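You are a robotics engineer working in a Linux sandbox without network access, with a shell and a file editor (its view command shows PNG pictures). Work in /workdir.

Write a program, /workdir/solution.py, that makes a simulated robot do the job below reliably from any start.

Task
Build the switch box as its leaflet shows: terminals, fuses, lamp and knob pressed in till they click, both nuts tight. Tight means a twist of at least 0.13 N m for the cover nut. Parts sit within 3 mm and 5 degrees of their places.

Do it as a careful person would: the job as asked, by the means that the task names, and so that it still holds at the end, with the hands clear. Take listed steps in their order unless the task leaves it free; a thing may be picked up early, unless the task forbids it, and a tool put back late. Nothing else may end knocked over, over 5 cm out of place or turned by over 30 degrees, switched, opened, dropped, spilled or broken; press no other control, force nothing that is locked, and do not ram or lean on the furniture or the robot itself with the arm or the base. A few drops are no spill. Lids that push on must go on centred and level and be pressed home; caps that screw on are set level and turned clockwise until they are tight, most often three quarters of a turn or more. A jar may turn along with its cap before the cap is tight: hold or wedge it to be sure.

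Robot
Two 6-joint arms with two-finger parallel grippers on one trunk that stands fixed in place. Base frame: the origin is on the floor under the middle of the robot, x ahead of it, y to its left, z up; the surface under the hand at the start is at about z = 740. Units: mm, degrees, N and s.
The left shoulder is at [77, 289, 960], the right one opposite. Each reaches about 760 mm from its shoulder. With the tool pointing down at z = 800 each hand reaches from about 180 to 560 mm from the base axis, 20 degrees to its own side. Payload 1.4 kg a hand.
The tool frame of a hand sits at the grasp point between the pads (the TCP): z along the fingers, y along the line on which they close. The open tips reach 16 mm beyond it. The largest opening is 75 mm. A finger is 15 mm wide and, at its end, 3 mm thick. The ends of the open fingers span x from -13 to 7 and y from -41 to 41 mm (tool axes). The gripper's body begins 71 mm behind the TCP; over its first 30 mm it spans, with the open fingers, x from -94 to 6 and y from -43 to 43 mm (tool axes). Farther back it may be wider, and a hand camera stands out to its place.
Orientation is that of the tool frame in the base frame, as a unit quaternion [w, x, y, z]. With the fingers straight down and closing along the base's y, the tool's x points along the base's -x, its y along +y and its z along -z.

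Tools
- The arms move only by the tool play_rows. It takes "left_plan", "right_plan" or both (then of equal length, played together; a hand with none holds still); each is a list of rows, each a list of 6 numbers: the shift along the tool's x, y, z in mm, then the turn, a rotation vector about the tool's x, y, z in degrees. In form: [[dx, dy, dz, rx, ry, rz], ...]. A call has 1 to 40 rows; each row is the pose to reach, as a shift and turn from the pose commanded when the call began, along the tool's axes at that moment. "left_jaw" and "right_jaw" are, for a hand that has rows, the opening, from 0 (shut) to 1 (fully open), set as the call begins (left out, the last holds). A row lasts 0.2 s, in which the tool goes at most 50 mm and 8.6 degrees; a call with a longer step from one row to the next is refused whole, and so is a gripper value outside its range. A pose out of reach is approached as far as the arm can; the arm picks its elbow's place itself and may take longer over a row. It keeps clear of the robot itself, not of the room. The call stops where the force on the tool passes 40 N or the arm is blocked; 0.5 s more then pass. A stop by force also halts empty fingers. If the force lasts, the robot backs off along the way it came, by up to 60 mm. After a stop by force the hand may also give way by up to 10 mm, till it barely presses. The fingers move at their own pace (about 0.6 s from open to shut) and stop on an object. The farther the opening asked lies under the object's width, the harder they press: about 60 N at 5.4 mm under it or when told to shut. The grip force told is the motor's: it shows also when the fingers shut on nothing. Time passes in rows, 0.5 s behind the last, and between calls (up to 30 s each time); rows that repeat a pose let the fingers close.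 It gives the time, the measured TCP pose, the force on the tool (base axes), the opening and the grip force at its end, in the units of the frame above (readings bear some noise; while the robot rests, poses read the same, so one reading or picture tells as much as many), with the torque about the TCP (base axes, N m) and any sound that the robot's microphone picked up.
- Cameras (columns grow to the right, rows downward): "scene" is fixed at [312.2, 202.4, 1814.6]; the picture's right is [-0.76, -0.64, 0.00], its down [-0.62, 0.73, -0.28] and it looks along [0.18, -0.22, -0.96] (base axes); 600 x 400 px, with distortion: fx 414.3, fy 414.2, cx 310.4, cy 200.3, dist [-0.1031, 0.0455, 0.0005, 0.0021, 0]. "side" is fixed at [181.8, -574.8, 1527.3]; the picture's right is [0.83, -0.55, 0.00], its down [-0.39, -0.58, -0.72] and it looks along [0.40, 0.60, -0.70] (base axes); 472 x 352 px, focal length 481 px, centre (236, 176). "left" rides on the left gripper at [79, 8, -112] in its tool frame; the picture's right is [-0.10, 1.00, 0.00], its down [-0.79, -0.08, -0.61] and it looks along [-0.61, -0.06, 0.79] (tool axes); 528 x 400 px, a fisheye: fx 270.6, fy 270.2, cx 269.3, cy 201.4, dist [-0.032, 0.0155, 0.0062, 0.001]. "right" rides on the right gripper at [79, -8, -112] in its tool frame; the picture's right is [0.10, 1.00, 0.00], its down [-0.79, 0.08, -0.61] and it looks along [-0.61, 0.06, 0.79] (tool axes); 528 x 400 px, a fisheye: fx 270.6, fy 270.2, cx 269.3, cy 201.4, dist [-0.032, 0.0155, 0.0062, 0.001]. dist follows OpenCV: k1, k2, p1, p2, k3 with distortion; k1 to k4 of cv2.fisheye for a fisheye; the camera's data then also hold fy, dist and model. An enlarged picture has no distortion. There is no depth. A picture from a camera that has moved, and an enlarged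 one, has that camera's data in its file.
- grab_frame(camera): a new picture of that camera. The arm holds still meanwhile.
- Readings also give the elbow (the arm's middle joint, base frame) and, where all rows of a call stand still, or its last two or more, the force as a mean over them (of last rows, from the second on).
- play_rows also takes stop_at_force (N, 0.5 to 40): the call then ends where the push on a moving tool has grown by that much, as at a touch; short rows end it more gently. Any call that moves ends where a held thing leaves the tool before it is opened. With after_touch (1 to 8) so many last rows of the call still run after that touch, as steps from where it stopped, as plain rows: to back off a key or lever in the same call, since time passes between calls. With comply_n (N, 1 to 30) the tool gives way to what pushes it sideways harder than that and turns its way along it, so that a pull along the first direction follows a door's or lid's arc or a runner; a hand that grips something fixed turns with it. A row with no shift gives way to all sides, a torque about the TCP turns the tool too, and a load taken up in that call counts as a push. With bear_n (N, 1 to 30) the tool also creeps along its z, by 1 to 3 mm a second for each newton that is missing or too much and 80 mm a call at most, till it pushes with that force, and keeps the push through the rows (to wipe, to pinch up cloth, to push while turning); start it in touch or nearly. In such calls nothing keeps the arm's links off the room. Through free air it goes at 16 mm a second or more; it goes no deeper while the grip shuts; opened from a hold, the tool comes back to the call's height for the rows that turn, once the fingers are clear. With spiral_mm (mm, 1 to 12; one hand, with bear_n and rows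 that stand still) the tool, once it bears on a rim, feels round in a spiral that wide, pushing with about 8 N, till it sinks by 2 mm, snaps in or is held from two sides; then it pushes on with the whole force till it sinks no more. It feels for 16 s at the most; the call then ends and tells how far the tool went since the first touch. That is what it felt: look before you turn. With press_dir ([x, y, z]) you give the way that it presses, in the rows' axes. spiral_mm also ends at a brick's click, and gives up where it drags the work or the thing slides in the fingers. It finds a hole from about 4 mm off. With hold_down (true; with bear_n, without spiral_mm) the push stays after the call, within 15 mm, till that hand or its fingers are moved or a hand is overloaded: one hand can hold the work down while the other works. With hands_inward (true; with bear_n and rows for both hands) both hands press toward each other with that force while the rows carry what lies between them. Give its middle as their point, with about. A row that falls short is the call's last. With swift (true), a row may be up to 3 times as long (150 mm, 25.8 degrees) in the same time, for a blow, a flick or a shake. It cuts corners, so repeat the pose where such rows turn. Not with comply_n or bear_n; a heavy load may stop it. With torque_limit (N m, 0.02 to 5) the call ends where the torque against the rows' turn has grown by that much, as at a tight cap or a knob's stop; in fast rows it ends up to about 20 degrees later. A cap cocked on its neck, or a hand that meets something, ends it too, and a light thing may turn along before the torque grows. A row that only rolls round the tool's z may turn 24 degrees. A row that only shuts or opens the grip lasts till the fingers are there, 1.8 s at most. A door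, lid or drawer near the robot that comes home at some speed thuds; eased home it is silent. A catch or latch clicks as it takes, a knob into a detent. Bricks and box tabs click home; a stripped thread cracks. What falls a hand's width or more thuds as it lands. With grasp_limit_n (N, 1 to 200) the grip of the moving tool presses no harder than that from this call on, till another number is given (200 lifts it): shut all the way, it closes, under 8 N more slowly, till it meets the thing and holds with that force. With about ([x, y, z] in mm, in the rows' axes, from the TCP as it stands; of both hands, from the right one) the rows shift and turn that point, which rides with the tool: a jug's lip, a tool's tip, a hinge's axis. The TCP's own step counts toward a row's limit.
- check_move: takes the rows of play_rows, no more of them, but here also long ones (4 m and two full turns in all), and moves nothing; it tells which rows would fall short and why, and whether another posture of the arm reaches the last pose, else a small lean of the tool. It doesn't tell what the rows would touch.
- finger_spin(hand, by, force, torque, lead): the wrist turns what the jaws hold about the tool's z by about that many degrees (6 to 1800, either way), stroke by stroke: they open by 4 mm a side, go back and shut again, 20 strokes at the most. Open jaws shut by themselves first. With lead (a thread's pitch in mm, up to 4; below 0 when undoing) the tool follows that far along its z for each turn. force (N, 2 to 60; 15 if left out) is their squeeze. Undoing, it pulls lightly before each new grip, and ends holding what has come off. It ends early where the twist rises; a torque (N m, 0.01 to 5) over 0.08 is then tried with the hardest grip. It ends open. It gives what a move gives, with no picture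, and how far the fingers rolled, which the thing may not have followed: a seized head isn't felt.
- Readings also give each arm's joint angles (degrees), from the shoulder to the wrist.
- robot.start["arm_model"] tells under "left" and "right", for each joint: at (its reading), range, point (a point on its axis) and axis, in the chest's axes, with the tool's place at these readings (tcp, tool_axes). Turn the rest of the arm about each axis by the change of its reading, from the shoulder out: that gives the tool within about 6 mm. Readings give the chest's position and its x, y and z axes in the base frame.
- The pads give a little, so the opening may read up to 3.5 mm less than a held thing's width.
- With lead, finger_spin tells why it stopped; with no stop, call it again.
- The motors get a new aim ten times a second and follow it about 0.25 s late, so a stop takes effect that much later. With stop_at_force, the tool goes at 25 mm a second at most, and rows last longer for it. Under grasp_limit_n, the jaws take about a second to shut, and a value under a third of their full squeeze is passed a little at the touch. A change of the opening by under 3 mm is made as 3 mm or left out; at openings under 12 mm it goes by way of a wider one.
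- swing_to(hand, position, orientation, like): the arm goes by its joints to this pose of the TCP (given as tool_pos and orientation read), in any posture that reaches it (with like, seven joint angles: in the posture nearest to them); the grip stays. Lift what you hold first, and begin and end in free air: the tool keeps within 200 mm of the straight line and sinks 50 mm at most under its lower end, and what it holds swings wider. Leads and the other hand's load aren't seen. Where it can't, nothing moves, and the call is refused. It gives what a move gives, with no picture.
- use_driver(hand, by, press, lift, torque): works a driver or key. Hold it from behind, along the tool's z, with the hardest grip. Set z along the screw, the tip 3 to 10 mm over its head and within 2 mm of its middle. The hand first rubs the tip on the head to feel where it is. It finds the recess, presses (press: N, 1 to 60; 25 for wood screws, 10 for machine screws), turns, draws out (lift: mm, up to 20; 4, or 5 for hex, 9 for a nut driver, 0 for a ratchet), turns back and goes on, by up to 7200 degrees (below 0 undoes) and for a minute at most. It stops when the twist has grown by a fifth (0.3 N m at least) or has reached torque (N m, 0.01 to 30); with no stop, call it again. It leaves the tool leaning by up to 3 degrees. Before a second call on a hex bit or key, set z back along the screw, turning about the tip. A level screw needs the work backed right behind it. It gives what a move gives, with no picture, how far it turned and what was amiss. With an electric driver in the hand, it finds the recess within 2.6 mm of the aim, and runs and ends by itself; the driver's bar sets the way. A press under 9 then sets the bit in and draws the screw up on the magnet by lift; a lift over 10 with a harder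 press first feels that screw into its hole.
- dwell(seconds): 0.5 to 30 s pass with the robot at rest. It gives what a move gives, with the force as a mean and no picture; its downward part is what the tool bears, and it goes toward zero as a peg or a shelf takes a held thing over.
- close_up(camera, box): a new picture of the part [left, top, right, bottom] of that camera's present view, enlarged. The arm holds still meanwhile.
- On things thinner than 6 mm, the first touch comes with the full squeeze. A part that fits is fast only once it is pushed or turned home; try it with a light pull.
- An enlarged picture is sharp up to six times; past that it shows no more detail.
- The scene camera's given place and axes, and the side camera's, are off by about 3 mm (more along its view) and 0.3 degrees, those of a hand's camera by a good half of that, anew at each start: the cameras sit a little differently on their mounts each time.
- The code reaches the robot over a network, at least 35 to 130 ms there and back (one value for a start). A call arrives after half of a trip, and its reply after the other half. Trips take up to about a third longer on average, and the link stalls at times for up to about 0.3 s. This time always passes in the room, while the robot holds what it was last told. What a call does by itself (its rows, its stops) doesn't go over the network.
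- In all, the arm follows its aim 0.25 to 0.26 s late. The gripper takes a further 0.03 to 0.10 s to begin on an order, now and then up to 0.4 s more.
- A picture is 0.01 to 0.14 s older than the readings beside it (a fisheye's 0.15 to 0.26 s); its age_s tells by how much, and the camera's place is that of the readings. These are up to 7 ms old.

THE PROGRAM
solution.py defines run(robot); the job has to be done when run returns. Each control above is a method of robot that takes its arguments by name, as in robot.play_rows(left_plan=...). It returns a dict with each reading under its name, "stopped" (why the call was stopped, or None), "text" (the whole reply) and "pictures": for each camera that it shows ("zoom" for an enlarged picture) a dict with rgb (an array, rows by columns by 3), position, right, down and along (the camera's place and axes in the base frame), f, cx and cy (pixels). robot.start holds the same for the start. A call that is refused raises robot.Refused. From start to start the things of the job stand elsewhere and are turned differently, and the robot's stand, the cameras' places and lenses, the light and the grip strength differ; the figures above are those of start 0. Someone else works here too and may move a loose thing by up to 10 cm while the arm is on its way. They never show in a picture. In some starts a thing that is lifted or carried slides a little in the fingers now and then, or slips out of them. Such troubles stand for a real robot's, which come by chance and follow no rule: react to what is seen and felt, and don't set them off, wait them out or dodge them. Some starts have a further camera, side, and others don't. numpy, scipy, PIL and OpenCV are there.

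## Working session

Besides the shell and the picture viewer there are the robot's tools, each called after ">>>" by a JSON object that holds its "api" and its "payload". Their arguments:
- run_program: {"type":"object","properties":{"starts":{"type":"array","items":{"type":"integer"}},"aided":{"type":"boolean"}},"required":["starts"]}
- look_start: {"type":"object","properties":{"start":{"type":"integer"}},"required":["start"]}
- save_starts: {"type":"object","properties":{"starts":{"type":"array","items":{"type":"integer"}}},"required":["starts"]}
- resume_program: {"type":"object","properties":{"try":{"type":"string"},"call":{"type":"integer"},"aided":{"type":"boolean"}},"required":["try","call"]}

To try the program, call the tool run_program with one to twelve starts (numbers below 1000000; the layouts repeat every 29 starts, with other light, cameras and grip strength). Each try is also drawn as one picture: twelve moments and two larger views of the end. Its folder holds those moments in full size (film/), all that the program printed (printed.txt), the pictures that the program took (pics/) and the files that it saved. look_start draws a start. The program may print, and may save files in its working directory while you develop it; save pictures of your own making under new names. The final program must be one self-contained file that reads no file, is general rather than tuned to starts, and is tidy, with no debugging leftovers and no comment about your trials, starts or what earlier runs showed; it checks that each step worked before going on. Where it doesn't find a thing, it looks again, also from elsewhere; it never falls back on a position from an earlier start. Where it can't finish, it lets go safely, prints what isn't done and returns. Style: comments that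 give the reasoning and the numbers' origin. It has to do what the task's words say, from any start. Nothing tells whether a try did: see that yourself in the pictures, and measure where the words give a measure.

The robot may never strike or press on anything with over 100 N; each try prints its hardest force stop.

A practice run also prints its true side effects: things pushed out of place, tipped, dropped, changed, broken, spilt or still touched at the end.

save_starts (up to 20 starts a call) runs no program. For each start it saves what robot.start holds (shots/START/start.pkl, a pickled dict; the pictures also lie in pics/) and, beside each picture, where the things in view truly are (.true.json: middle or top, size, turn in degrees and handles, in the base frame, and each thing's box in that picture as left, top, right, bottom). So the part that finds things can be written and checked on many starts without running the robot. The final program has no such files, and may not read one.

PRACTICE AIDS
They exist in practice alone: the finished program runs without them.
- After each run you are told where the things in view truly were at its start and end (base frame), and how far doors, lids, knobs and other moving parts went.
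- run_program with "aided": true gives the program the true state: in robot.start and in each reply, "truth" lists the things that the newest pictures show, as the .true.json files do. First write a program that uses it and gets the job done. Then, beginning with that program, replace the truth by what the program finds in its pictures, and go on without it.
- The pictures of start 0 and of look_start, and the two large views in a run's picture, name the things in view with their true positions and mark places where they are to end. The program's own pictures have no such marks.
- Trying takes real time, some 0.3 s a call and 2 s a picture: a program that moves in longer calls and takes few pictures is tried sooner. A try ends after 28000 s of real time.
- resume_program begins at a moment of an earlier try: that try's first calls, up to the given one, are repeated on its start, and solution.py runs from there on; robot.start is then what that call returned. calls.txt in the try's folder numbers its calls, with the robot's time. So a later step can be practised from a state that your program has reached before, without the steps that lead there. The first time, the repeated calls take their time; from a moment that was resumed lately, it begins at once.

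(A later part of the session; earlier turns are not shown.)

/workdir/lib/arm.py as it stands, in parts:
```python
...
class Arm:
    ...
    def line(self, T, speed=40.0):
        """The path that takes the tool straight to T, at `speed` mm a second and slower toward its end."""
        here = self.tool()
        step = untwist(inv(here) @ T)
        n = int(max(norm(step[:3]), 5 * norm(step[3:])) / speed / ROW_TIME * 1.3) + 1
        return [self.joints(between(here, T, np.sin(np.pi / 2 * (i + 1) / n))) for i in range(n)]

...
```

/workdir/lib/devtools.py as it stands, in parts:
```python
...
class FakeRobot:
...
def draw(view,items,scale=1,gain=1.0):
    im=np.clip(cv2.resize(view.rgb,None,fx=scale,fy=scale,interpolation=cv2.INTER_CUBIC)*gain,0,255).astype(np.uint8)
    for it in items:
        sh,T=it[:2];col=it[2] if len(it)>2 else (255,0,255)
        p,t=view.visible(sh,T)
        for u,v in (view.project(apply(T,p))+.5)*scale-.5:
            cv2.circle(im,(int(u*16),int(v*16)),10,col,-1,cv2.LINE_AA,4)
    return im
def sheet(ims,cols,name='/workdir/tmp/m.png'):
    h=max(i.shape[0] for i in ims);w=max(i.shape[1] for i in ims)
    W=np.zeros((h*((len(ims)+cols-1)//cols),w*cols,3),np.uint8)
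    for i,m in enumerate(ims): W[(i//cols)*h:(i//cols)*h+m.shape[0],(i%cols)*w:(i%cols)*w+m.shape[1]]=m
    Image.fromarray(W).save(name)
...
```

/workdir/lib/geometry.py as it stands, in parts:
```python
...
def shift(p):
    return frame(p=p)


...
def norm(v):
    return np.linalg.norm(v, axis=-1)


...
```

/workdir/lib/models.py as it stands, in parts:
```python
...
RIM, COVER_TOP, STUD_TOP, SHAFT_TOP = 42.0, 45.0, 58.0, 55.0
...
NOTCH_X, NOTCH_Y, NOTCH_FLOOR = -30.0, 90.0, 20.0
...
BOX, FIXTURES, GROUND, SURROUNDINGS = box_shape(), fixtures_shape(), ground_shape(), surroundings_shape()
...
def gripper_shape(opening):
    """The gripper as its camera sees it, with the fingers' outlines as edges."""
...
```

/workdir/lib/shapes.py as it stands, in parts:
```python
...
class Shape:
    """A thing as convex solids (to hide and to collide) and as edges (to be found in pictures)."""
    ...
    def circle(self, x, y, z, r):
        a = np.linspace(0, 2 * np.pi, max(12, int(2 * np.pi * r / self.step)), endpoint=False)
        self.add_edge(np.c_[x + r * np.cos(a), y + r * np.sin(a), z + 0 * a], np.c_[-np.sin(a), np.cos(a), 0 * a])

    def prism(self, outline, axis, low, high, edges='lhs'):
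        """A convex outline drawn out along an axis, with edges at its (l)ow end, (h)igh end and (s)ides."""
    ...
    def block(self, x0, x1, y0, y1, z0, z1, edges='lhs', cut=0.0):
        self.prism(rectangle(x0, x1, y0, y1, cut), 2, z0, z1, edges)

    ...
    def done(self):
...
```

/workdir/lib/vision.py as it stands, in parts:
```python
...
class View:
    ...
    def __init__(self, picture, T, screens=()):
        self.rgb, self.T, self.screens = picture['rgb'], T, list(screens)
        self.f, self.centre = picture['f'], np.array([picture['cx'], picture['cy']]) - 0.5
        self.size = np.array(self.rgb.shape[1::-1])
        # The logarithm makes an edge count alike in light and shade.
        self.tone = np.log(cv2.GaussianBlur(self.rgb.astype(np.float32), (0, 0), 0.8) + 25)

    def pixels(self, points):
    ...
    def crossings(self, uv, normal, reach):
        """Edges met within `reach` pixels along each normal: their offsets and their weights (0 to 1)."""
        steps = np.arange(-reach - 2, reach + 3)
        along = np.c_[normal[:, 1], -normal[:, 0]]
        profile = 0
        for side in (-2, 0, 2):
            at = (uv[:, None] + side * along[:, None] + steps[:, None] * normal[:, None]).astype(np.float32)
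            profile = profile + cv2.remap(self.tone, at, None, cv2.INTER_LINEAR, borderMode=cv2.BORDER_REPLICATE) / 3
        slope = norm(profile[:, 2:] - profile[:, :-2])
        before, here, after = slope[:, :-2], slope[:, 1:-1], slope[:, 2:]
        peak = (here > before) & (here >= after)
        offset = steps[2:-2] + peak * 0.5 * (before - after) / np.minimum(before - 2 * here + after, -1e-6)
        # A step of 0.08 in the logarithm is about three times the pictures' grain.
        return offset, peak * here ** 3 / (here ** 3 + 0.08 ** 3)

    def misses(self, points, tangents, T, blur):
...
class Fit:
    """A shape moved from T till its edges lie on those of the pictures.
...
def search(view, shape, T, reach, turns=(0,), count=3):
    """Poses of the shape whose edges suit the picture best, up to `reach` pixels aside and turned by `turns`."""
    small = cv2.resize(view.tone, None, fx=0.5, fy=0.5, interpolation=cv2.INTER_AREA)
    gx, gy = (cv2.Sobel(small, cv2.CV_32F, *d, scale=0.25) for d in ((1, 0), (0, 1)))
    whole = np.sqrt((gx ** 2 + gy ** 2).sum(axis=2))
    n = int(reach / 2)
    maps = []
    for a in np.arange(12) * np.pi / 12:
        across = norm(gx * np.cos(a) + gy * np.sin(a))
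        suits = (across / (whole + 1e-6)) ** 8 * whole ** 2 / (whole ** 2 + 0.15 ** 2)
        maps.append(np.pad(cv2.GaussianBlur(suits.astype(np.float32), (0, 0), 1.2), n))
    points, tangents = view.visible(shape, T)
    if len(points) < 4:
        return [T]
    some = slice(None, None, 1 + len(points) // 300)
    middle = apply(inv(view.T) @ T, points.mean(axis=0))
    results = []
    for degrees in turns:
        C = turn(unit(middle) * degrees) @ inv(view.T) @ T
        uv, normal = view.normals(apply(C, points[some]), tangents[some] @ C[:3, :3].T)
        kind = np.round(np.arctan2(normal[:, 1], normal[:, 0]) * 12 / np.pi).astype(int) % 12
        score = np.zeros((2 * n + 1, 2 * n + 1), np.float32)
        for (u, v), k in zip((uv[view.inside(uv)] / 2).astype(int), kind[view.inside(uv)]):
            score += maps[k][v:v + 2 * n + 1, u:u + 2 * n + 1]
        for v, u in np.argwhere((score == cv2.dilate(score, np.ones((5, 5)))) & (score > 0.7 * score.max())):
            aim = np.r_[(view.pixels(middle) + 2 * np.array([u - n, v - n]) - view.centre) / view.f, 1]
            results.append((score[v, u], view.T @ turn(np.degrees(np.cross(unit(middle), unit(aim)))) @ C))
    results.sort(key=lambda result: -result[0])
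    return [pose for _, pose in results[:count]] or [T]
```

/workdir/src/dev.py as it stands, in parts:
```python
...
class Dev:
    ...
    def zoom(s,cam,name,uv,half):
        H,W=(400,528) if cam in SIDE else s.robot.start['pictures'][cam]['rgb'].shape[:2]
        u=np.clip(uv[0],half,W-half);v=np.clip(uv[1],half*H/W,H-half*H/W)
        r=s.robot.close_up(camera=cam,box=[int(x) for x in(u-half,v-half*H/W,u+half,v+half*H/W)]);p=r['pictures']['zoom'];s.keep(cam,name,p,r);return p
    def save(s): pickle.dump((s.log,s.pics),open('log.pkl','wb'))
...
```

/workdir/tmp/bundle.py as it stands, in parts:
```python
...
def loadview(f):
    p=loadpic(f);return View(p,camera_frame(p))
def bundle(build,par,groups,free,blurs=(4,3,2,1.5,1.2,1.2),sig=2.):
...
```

```bash
cd /workdir; grep -v settle runs/014_start5/trace.txt | sed -n '19,200p' | cut -c1-190; grep settle runs/014_start5/trace.txt | tail -42 | cut -c1-100
```

```text
[35 74s] refit cable grommet 201 0.82 0.54 [408.01  -6.79 765.71] [-0.99  0.21  0.71] [-0.05  0.36  0.18]  #13
[37 77s] at grasp [0.79 1.55 0.58 0.11 0.07 0.1 ] 
[38 80s] shut 12.20 59.80 
[40 85s] grip cable grommet 12.20 128 0.70 0.14 [ 0.61 -0.07  0.08 -0.19  0.46 -0.09]  #14
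[40 85s] CKPT 40 held cable grommet t= 82.20 
[42 90s] learn right 1 794 0.82 8.81 [-1.62 -0.79 -2.99 -0.17  0.16 -0.01]  #15
[44 94s] learn right 1 630 0.81 2.62 [-1.24 -0.23 -1.36 -0.06  0.21  0.04]  #16
[45 95s] grip cable grommet 12.20 128 0.72 0.01 [-0.06 -0.    0.07  0.03 -0.46  0.04]  #17
[48 100s] landed [ -0.83  -0.24 -26.58  -0.1    0.82   0.48] [0.7 0.5 2.3] 
[49 104s] in [ -0.76   0.13 -20.69  -0.04   0.81  -0.03] [-4.6 -2.   7.4] 
[50 108s] press 6 19.76 [ -0.25   0.18 -18.98   0.04   0.59  -0.04] [-6.5 -2.6 16.1] [] 
[51 112s] press 14 19.44 [ -0.18   0.05 -17.62   0.09   0.22  -0.02] [-4.4 -0.2 22.9] [] 
[54 120s] learn right 1 604 0.81 51.76 [ 2.17  1.17  3.01  0.17 -0.28 -0.03]  #18
[55 121s] learn right 1 666 0.80 56.47 [-0.98 -0.39 -1.2  -0.02  0.06  0.01]  #19
[56 123s] grip cable grommet 12.20 128 0.72 0.02 [-0.    0.01 -0.04  0.11  0.21  0.04]  #20
[59 129s] landed [  0.41   0.06 -25.07   0.39  -0.41   0.2 ] [-2.2  0.   0.9] 
[60 135s] in [ -1.92  -0.55 -20.2    0.15   0.27   0.01] [-0.4 -0.6  8.2] 
[61 139s] press 6 19.39 [ -1.62  -0.27 -18.61   0.17   0.19   0.03] [-1.   0.2 16.9] [] 
[62 143s] press 14 17.84 [ -0.29   0.14 -16.02   0.07   0.24   0.02] [-2.   0.1 23.5] [] 
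[65 153s] learn right 1 645 0.81 3.61 [-0.59  0.24 -0.26 -0.02  0.02  0.08]  #21
[66 154s] learn right 1 655 0.81 1.05 [-0.04 -0.15 -0.13 -0.02 -0.    0.02]  #22
[67 155s] grip cable grommet 12.20 128 0.73 0.00 [-0.02 -0.    0.03  0.04 -0.13  0.01]  #23
[70 162s] landed [  0.55   0.01 -23.98   0.29   0.    -0.49] [-2.8 -1.4  0.5] 
[71 167s] in [ -1.46  -0.22 -20.42   0.15   0.28  -0.37] [0.6 0.  8.9] 
[72 172s] press 6 19.64 [ -1.24  -0.08 -18.86   0.16   0.23  -0.3 ] [-0.7  0.2 19. ] [] 
[73 178s] press 14 17.38 [  1.11   0.65 -15.56   0.17  -0.02  -0.32] [-1.4 -0.5 24.5] [] 
[76 189s] learn right 1 651 0.80 5.38 [-0.57 -0.41 -0.44 -0.09  0.06  0.23]  #24
[77 190s] learn right 1 640 0.81 3.77 [ 0.34  0.01  0.21 -0.02 -0.01  0.02]  #25
[78 191s] grip cable grommet 12.20 128 0.70 0.00 [-0.04 -0.01  0.01  0.01 -0.07 -0.01]  #26
[81 200s] landed [ -0.97  -0.41 -26.35  -0.    -0.25  -0.41] [-0.9 -0.5  1.5] 
[82 204s] in [ -2.78  -0.88 -20.54  -0.11   0.18  -0.04] [ 2.5  1.  10.5] 
[83 209s] press 6 19.19 [ -2.34  -0.71 -18.41  -0.18   0.32  -0.04] [-1.   0.5 17.2] [] 
[84 213s] press 14 17.64 [ -0.56   0.18 -15.82  -0.06   0.03  -0.02] [-1.7  0.5 23.9] [] 
[87 222s] learn right 1 621 0.80 4.80 [-0.14  0.58  0.64  0.11  0.08  0.06]  #27
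[88 223s] learn right 1 619 0.81 0.31 [-0.    0.1   0.01  0.02  0.02  0.  ]  #28
[89 224s] grip cable grommet 12.20 128 0.71 0.05 [-0.01 -0.    0.08 -0.06 -1.01  0.03]  #29
[92 230s] landed [ -0.13   0.11 -25.2   -0.42   1.08   0.54] [-3.2 -1.2  0.4] 
[93 236s] in [ -0.24   0.73 -19.75  -0.05   0.65   0.11] [-7.  -3.1  6.1] 
[94 240s] press 6 18.65 [ -0.01   0.92 -17.87   0.11   0.34   0.02] [-5.6 -1.7 14.2] [] 
[95 243s] press 14 17.94 [  0.69   0.88 -16.12   0.1    0.13   0.08] [-2.8 -1.4 23.3] [] 
[98 251s] learn right 1 651 0.81 2.79 [-0.07  0.59 -0.09  0.02  0.03  0.04]  #30
[99 253s] learn right 1 664 0.82 0.58 [ 0.03  0.01 -0.17  0.01  0.01  0.01]  #31
[100 254s] grip cable grommet 12.20 128 0.73 0.03 [ 0.01 -0.01 -0.13 -0.01  0.84 -0.04]  #32
[102 257s] landed [  0.54   0.26 -23.34   0.83  -1.17   0.1 ] [-2.5 -1.3  1.5] 
[103 262s] in [ -2.89  -1.34 -19.7    0.1    0.53  -0.23] [2.1 1.3 9.8] 
[104 266s] press 6 19.09 [ -2.47  -1.13 -18.31   0.14   0.43  -0.22] [-1.5 -0.3 14.6] [] 
[105 270s] press 14 17.53 [ -0.66  -0.56 -15.71   0.18   0.14  -0.16] [-1.1 -0.1 23.5] [] 
[111 283s] learn right 1 902 0.83 12.08 [ 1.64 -0.03  1.06  0.   -0.2   0.04]  #33
[112 284s] refit cable grommet 164 0.81 1.08 [ 490.27 -120.49  781.31] [-0.73 -0.49 -0.19] [0.2  0.25 0.45]  #34
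[112 284s] SEATED False cable grommet [-30.73 -90.49  29.31   0.2    0.25   0.45] 
[112 284s] CKPT 112 seated cable grommet t= 160.60 
[112 284s] PLAN cable grommet ['l w13 d7.0 CD15>CD15 (0.0,0.0)'] 
[115 293s] refit cable grommet 202 0.78 0.82 [438.59 126.69 765.85] [-1.41  0.69  0.85] [-0.05  0.43 -0.5 ]  #35
[118 297s] at grasp [-0.07  0.45  0.1   0.11  0.1  -0.13] 
[119 300s] shut 12.20 59.80 
[121 306s] grip cable grommet 12.20 129 0.79 0.40 [-0.91  0.08  0.56  0.42  0.13  0.11]  #36
[121 306s] CKPT 121 held cable grommet t= 178.90 
[123 312s] learn left 1 869 0.86 1.08 [ 0.05  0.65 -0.18 -0.01 -0.05  0.1 ]  #37
[125 316s] learn left 1 758 0.85 5.37 [-0.79  0.51 -1.48  0.11  0.27  0.01]  #38
[126 317s] grip cable grommet 12.20 129 0.77 0.03 [-0.11 -0.06  0.23 -0.08 -0.02 -0.04]  #39
[131 326s] landed [  0.31  -0.17 -21.39  -0.36  -0.19   0.38] [-3.   2.7 -0.8] 
[132 329s] in [ -0.61   0.38 -10.21  -0.09   0.26   0.38] [ 0.7 -0.2  1.7] 
[133 333s] press 6 0.35 [ 1.15 -0.66  0.43 -0.42 -0.33  0.38] [ 1.1 -0.2  8.8] [] 
[134 336s] press 14 -0.91 [ 1.92 -1.12  2.73 -0.57 -0.57  0.38] [ 2.2 -1.1 15.9] [] 
[138 345s] learn left 1 899 0.88 8.41 [-0.99  1.42 -1.38  0.19  0.08  0.12]  #40
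[139 346s] refit cable grommet 163 0.89 1.21 [490.16  60.65 781.56] [-0.84  0.65  0.06] [ 0.01  0.2  -0.19]  #41
[139 346s] SEATED True cable grommet [-30.84  90.65  29.56   0.01   0.2   -0.19] 
[139 346s] CKPT 139 seated cable grommet t= 199.70 
[139 347s] PLAN cover panel ['l w59 d10.0 CD35>CD35 (0.0,0.1)'] 
[141 350s] refit cover panel 399 0.90 5.43 [603.38 196.84 763.73] [-2.62  1.84 -3.27] [ 0.34  0.12 -0.06]  #42
[146 357s] at grasp [ 0.33  0.13 -0.21 -0.07  0.51 -0.08] 
[147 362s] shut 59.70 59.90 
[149 369s] grip cover panel 59.70 346 0.75 2.19 [-3.17  0.05 -1.86  0.09 -0.25  0.06]  #43
[149 369s] CKPT 149 held cover panel t= 214.50 
[151 376s] learn left 1 221 0.68 13.74 [ 1.78  0.59  1.99 -0.19 -0.13  0.23]  #44
[153 383s] learn left 1 60 0.87 0.08 [ 0.02 -0.02  0.02 -0.02 -0.    0.02]  #45
[154 385s] grip cover panel 59.70 351 0.79 0.22 [-0.12  0.14  0.01 -0.19 -0.15 -0.31]  #46
[162 419s] landed [  3.18  -0.11 -13.03  -0.43   0.13   0.17] [-0.8 -0.6  1.7] 
[163 424s] in [  3.27   0.9  -12.87  -0.27   0.12   0.28] [-6.6  2.5  2.6] 
[164 429s] press 4 11.60 [  3.52   0.61 -11.08  -0.36  -0.02   0.28] [-1.4 -0.6 10.2] [] 
[165 434s] press 10 9.91 [ 4.23  1.02 -8.61 -0.29 -0.32  0.4 ] [-3.   0.7 15.6] [] 
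[168 444s] learn left 1 107 0.93 2.17 [-0.58 -0.69 -0.54 -0.08  0.02 -0.02]  #47
[170 447s] learn left 1 138 0.83 22.64 [-1.35 -0.12 -0.72  0.01  0.01 -0.07]  #48
[171 448s] grip cover panel 59.70 351 0.78 0.01 [ 0.02 -0.02 -0.03  0.05 -0.08  0.08]  #49
[178 467s] landed [  3.66  -1.44 -14.61  -0.53  -0.43   0.27] [-2.1  1.4  2.2] 
[179 474s] in [ 2.47 -1.4   0.32 -0.4  -0.33 -0.08] [-1.4  1.  -0.5] 
[180 479s] press 4 -1.68 [ 2.58 -1.35  2.2  -0.4  -0.41 -0.16] [-2.5  1.5  4.7] [] 
[181 485s] press 10 -3.53 [ 3.47 -1.71  4.83 -0.56 -0.67 -0.1 ] [-4.6  3.1 10.5] [] 
[185 501s] learn left 1 64 0.30 0.87 [-0.32  0.02 -0.41  0.01  0.03  0.  ]  #50
[186 502s] learn left 1 98 0.35 0.90 [-0.04  0.43 -0.39  0.05  0.02  0.04]  #51
[47 98s]   settle 2 [0.16 0.21 0.44 0.05 0.35 0.42] 
[56 123s]   settle 0 [ 2.54  1.6   0.49  0.52 -0.68  0.01] 
[57 125s]   settle 1 [ 0.72  1.02  0.49  0.44 -0.49  0.05] 
[58 127s]   settle 2 [ 0.95  0.39  0.53  0.39 -0.5   0.2 ] 
[67 155s]   settle 0 [ 2.92  0.33  0.57  0.27 -0.3  -0.02] 
[68 158s]   settle 1 [ 2.51  0.83  0.83  0.37 -0.3  -0.42] 
[69 160s]   settle 2 [ 0.44 -0.1   0.74  0.27 -0.07 -0.41] 
[78 191s]   settle 0 [-2.    0.43  1.52  0.31 -0.52  0.  ] 
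[79 193s]   settle 1 [-0.81 -0.73  0.05 -0.   -0.39 -0.05] 
[80 195s]   settle 2 [-0.86 -0.14  0.32  0.11 -0.41 -0.4 ] 
[89 224s]   settle 0 [2.74 3.68 2.05 0.26 0.23 0.08] 
[90 226s]   settle 1 [ 0.8   1.4   1.7  -0.04  0.45  0.03] 
[91 228s]   settle 2 [ 0.65  0.72  0.75 -0.23  0.65  0.52] 
[100 254s]   settle 0 [ 0.72 -2.17 -0.19  0.31 -0.92  0.  ] 
[101 255s]   settle 1 [-0.13  0.16 -0.09  0.65 -0.81  0.09] 
[116 295s]   settle 0 [-1.15  0.3   0.13  0.01  0.2  -0.12] 
[117 296s]   settle 1 [ 0.95 -0.09  0.18 -0.05 -0.17 -0.09] 
[118 297s]   settle 0 [-0.07  0.26  0.08  0.04  0.04 -0.05] 
[126 317s]   settle 0 [-1.34  1.45 -0.88  0.07  0.28 -0.17] 
[127 319s]   settle 1 [-0.96  1.44 -0.8   0.06  0.24 -0.14] 
[128 321s]   settle 2 [-1.1   0.94 -0.8  -0.01  0.25  0.07] 
[129 322s]   settle 3 [-1.13  0.55 -0.81 -0.08  0.25  0.31] 
[130 324s]   settle 4 [-1.11  0.54 -0.81 -0.08  0.25  0.31] 
[142 352s]   settle 0 [ 1.1   0.85 -1.29  0.09  0.28  0.05] 
[143 352s]   settle 1 [ 0.03 -0.02 -0.43 -0.08  0.3  -0.08] 
[144 354s]   settle 0 [ 0.67  0.31 -1.08 -0.01  0.05  0.  ] 
[145 355s]   settle 1 [ 0.72 -0.19 -1.3  -0.08  0.05 -0.05] 
[146 357s]   settle 2 [ 0.22  0.06 -0.16 -0.03  0.2  -0.03] 
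[155 390s]   settle 0 [ 7.22  0.32  2.34 -0.55 -0.98 -0.34] 
[156 394s]   settle 1 [ 6.71 -0.71  2.23 -0.96 -0.81  0.4 ] 
[157 399s]   settle 2 [ 6.99 -0.43  2.21 -1.04 -0.78  0.72] 
[158 402s]   settle 3 [ 4.51  0.93  2.23 -0.78 -0.3   0.58] 
[159 405s]   settle 4 [ 4.71  1.01  2.4  -0.77 -0.3   0.62] 
[160 409s]   settle 5 [ 4.24  0.48  2.63 -0.79 -0.14  0.45] 
[161 414s]   settle 6 [ 4.46  0.49  2.63 -0.79 -0.14  0.48] 
[171 448s]   settle 0 [ 7.08 -3.8   1.12 -1.09 -1.14  0.7 ] 
[172 451s]   settle 1 [ 7.68 -3.83  1.79 -1.17 -1.24  0.76] 
[173 453s]   settle 2 [ 6.4  -2.19  1.74 -0.95 -0.95  0.84] 
[174 456s]   settle 3 [ 6.25 -2.17  1.88 -0.93 -0.93  0.83] 
[175 458s]   settle 4 [ 6.28 -2.1   1.94 -0.93 -0.94  0.84] 
[176 461s]   settle 5 [ 6.27 -2.    1.75 -0.89 -0.89  0.85] 
[177 463s]   settle 6 [ 5.82 -2.21  2.05 -0.93 -0.86  0.75] 
```

```bash
cd /workdir && cat > tmp/dbg.py <<'E'
import sys,glob
from PIL import Image
run=glob.glob(f'/workdir/runs/{sys.argv[1]}*')[0];ids=sys.argv[2:];c=min(len(ids),3 if len(ids)<7 else 4);S=560 if c<4 else 480
W=Image.new('RGB',(S*c,S*((len(ids)+c-1)//c)))
for i,n in enumerate(ids):
    im=Image.open(f'{run}/dbg/{int(n):03d}.jpg');im.thumbnail((S,S));W.paste(im,((i%c)*S,(i//c)*S))
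W.save('/workdir/tmp/m.png')
E
python3 tmp/dbg.py 014 16 18 19 38 43 44 47 50
```

```text
(no output)
```

View /workdir/tmp/m.png

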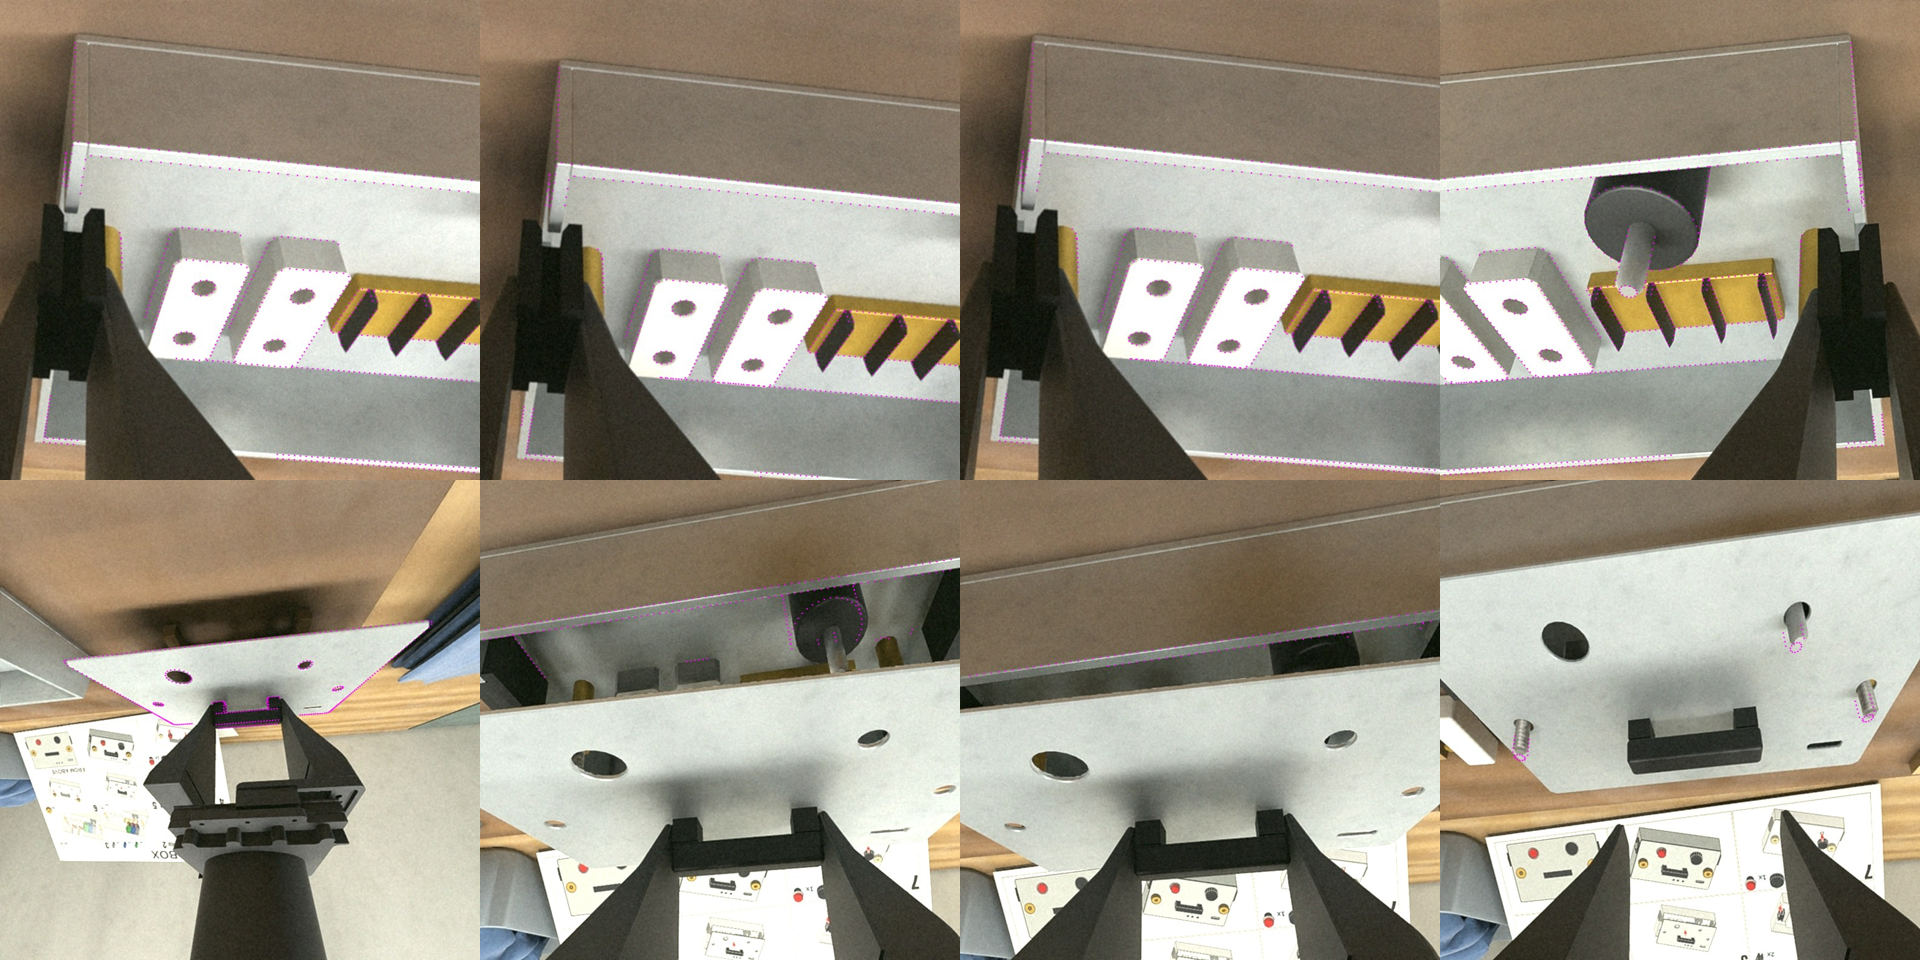

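```bash
cd /workdir && cat > tmp/n1.py <<'E'
from bundle import *
import os
ims=[]
fs=sorted(glob.glob('/workdir/runs/014_start5/pics/*zoom.png'))
print(len(fs))
for k in (2,3,4,8,9,32):
    im=np.array(Image.open(fs[k]).convert('RGB'));ims.append(im)
sheet(ims,3)
E
cd tmp && python3 n1.py
```

```text
51
```

View /workdir/tmp/m.png

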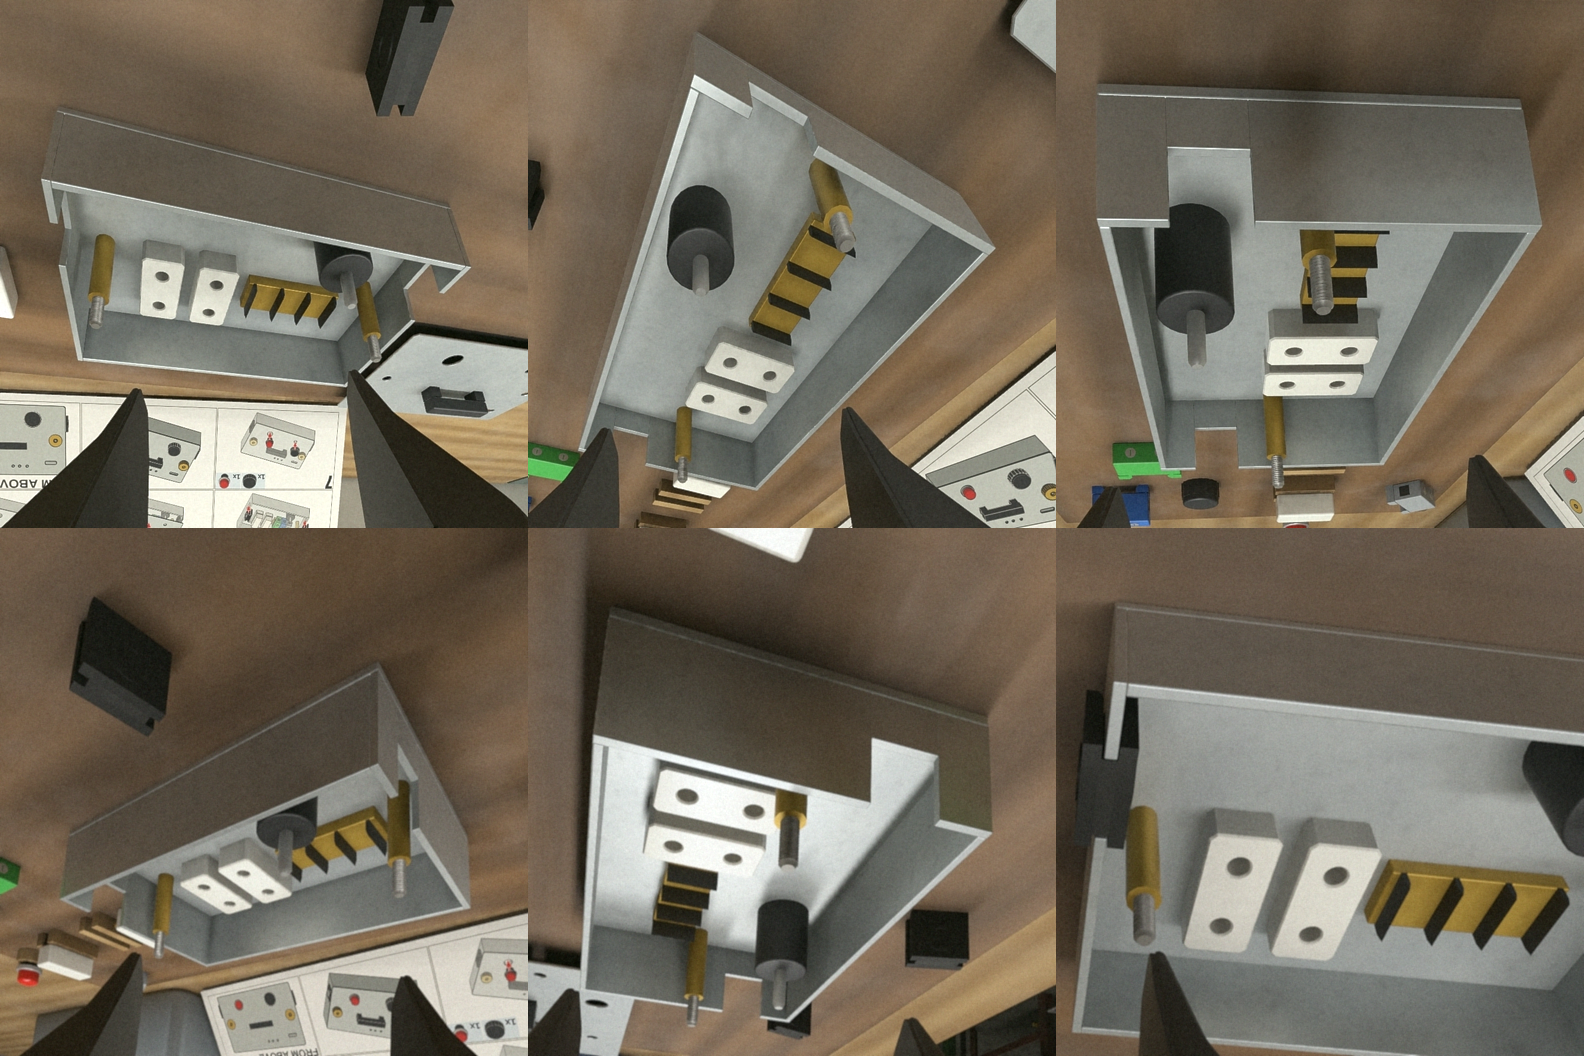

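```bash
cd /workdir && python3 - <<'E'
p='/workdir/lib/vision.py';s=open(p).read()
s=s.replace('''        # The logarithm makes an edge count alike in light and shade.
        self.tone = np.log(cv2.GaussianBlur(self.rgb.astype(np.float32), (0, 0), 0.8) + 25)
''','''        self.tone = cv2.GaussianBlur(self.rgb.astype(np.float32), (0, 0), 0.8) + 25
''')
s=s.replace('''        # A step of 0.08 in the logarithm is about three times the pictures' grain.
        return offset, peak * here ** 3 / (here ** 3 + 0.08 ** 3)
''','''        # An edge is to count alike in light and shade. A step of 8 % is about three times the pictures' grain.
        step = norm((profile[:, 3:-1] - profile[:, 1:-3]) / profile[:, 2:-2])
        return offset, peak * step ** 3 / (step ** 3 + 0.08 ** 3)
''')
s=s.replace("small = cv2.resize(view.tone, None,","small = cv2.resize(np.log(view.tone), None,")
open(p,'w').write(s)
E
cat > tmp/fb.py <<'E'
from bundle import *
def box(p):
    s = Shape(2.0)
    for m in (1, -1):
        s.block(m * p.X, m * p.Xi, -p.Y, p.Y, p.z0, RIM, '')
        s.line((m * p.X, -p.Y, RIM), (m * p.X, p.Y, RIM))
        s.line((m * p.X0, -91.5, p.z0), (m * p.X0, 91.5, p.z0));s.line((-59, m*p.Y0, p.z0), (59, m*p.Y0, p.z0))
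        s.line((m * p.X0, -91.5, p.z1), (m * p.X0, 91.5, p.z1));s.line((-59, m*p.Y0, p.z1), (59, m*p.Y0, p.z1))
        for z in (p.F, RIM):
            s.line((m * p.Xi, -88.5, z), (m * p.Xi, 88.5, z))
        s.line((-56, m * p.Yi, p.F), (56, m * p.Yi, p.F))
        for corner, notch in ((-p.X, p.n0), (p.X, p.n1)):
            s.block(corner, notch, m * p.Y, m * p.Yi, p.z0, RIM, '')
            for y, x in ((m * p.Y, corner), (m * p.Yi, corner * 56 / 59)):
                s.line((x, y, RIM), (notch, y, RIM), (notch, y, p.nz), (NOTCH_X, y, p.nz))
            s.line((corner, m * p.Y, 4), (corner, m * p.Y, RIM))
        s.block(p.n0,p.n1, m * p.Y, m * p.Yi, p.z0, p.nz, '')
    s.block(-58.5, 58.5, -91, 91, p.z0, p.F, '')
    for y in (p.sy,-p.sy):
        s.rod(p.sx, y, p.pr, 4, p.pz)
        s.rod(p.sx, y, p.sr, RIM, STUD_TOP - 1, 's')
        s.circle(p.sx, y, p.st, p.tr)
    s.rod(p.kx,p.ky, p.kr, 4, p.kz)
    s.rod(p.kx,p.ky, p.ks, 36, SHAFT_TOP - 1, 's')
    s.circle(p.kx,p.ky,p.kt,p.ktr)
    for y in (p.h1,p.h2):
        s.block(p.hx - p.hl, p.hx + p.hl, y - p.hw, y + p.hw, p.hb, p.hz, 'lh', 2.0)
        for m in (1, -1):
            s.circle(p.hx + m * p.hp, y, p.hz, p.hr)
    s.block(p.rx - p.rw, p.rx + p.rw, p.r0, p.r1, 4, p.rz, 'h')
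    for y in p.d0 + p.dp * np.arange(4):
        s.prism([(y - p.dt, p.rz), (y + p.dt, p.rz), (y + p.dt, p.d1), (y, p.d2), (y - p.dt, p.d1)],0, p.rx - p.dw, p.rx + p.dw, '')
        s.line((p.rx - p.dw, y, p.d2), (p.rx + p.dw, y, p.d2))
        for m in (1, -1):
            s.line(*[(p.rx + x, y + m * p.dt, z) for x, z in ((-p.dw, p.d1), (-p.dw, p.rz), (p.dw, p.rz), (p.dw, p.d1))])
    return s.done()
par=dict(X=58.9,Y=91.45,Xi=56,Yi=88.5,X0=59,Y0=91.5,z0=0.5,z1=4,F=4,n0=-41,n1=-19,nz=20,sy=76,sx=0,pr=4.9,pz=42,sr=2.95,st=58,tr=2.1,kx=-36,ky=40,kr=12.8,kz=36,ks=3,kt=55.2,ktr=1.8,h1=-16,h2=-46,hx=16,hl=22.85,hw=10.9,hb=4.3,hz=17.6,hp=12,hr=3.35,rx=16,rw=10.75,r0=3.8,r1=61.3,rz=11,d0=7.45,dp=17,dt=.75,d1=16.8,d2=18.8,dw=10.9)
import pickle
fs=sorted(glob.glob('/workdir/runs/014_start5/pics/*zoom.png'))
B=shift([521,-30,752]);G=[]
mount={h:Arm(FakeRobot(5),h).mount for h in SIDE}
for k,h in [(k,'left') for k in range(1,6)]+[(k,'right') for k in range(7,12)]:
    v=loadview(fs[k]);v.screens=[(gripper_shape(75),v.T@inv(mount[h]),4)]
    f=max((Fit([v],BOX,T,(20,20,20,4,4,4)) for T in search(v,BOX,B,130,range(-6,7,2),5)),key=lambda f:f.found)
    print(k,round(f.found,2),end=' ');G.append([[v],f.T])
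print()
par=bundle(box,par,G,[k for k in par if k not in('sy','sx')],blurs=(3,2,1.5,1.2,1.0))
sheet([draw(G[k][0][0],[(box(NS(**par)),G[k][1])],1.6,1.2) for k in (1,3)],2)
E
cd tmp && time python3 fb.py
```

```text
1 0.88 2 0.87 3 0.89 4 0.88 5 0.87 7 0.88 8 0.86 9 0.83 10 0.81 11 0.85 
X=58.92(0.04) Y=91.47(0.03) Xi=56.02(0.03) Yi=88.51(0.03) X0=58.97(0.04) Y0=91.61(0.04) z0=1.14(0.05) z1=3.60(0.05) F=4.32(0.04) n0=-40.92(0.05) n1=-18.95(0.04) nz=20.03(0.05) pr=4.85(0.02) pz=42.10(0.06) sr=2.83(0.04) st=58.08(0.06) tr=1.90(0.05) kx=-35.95(0.04) ky=40.06(0.04) kr=12.78(0.02) kz=35.84(0.05) ks=2.98(0.04) kt=55.23(0.07) ktr=1.81(0.07) h1=-15.85(0.03) h2=-45.86(0.03) hx=15.85(0.03) hl=22.87(0.04) hw=10.85(0.02) hb=4.64(0.08) hz=18.00(0.03) hp=11.97(0.05) hr=3.36(0.03) rx=15.97(0.04) rw=10.99(0.04) r0=4.05(0.12) r1=61.86(0.10) rz=10.91(0.05) d0=7.46(0.04) dp=17.01(0.02) dt=0.63(0.04) d1=16.80(2.00) d2=19.12(0.04) dw=11.08(0.05) found [0.83 0.84 0.85 0.87 0.86 0.8  0.8  0.83 0.79 0.82]
real	0m11.373s
user	0m13.922s
sys	0m0.748s
```

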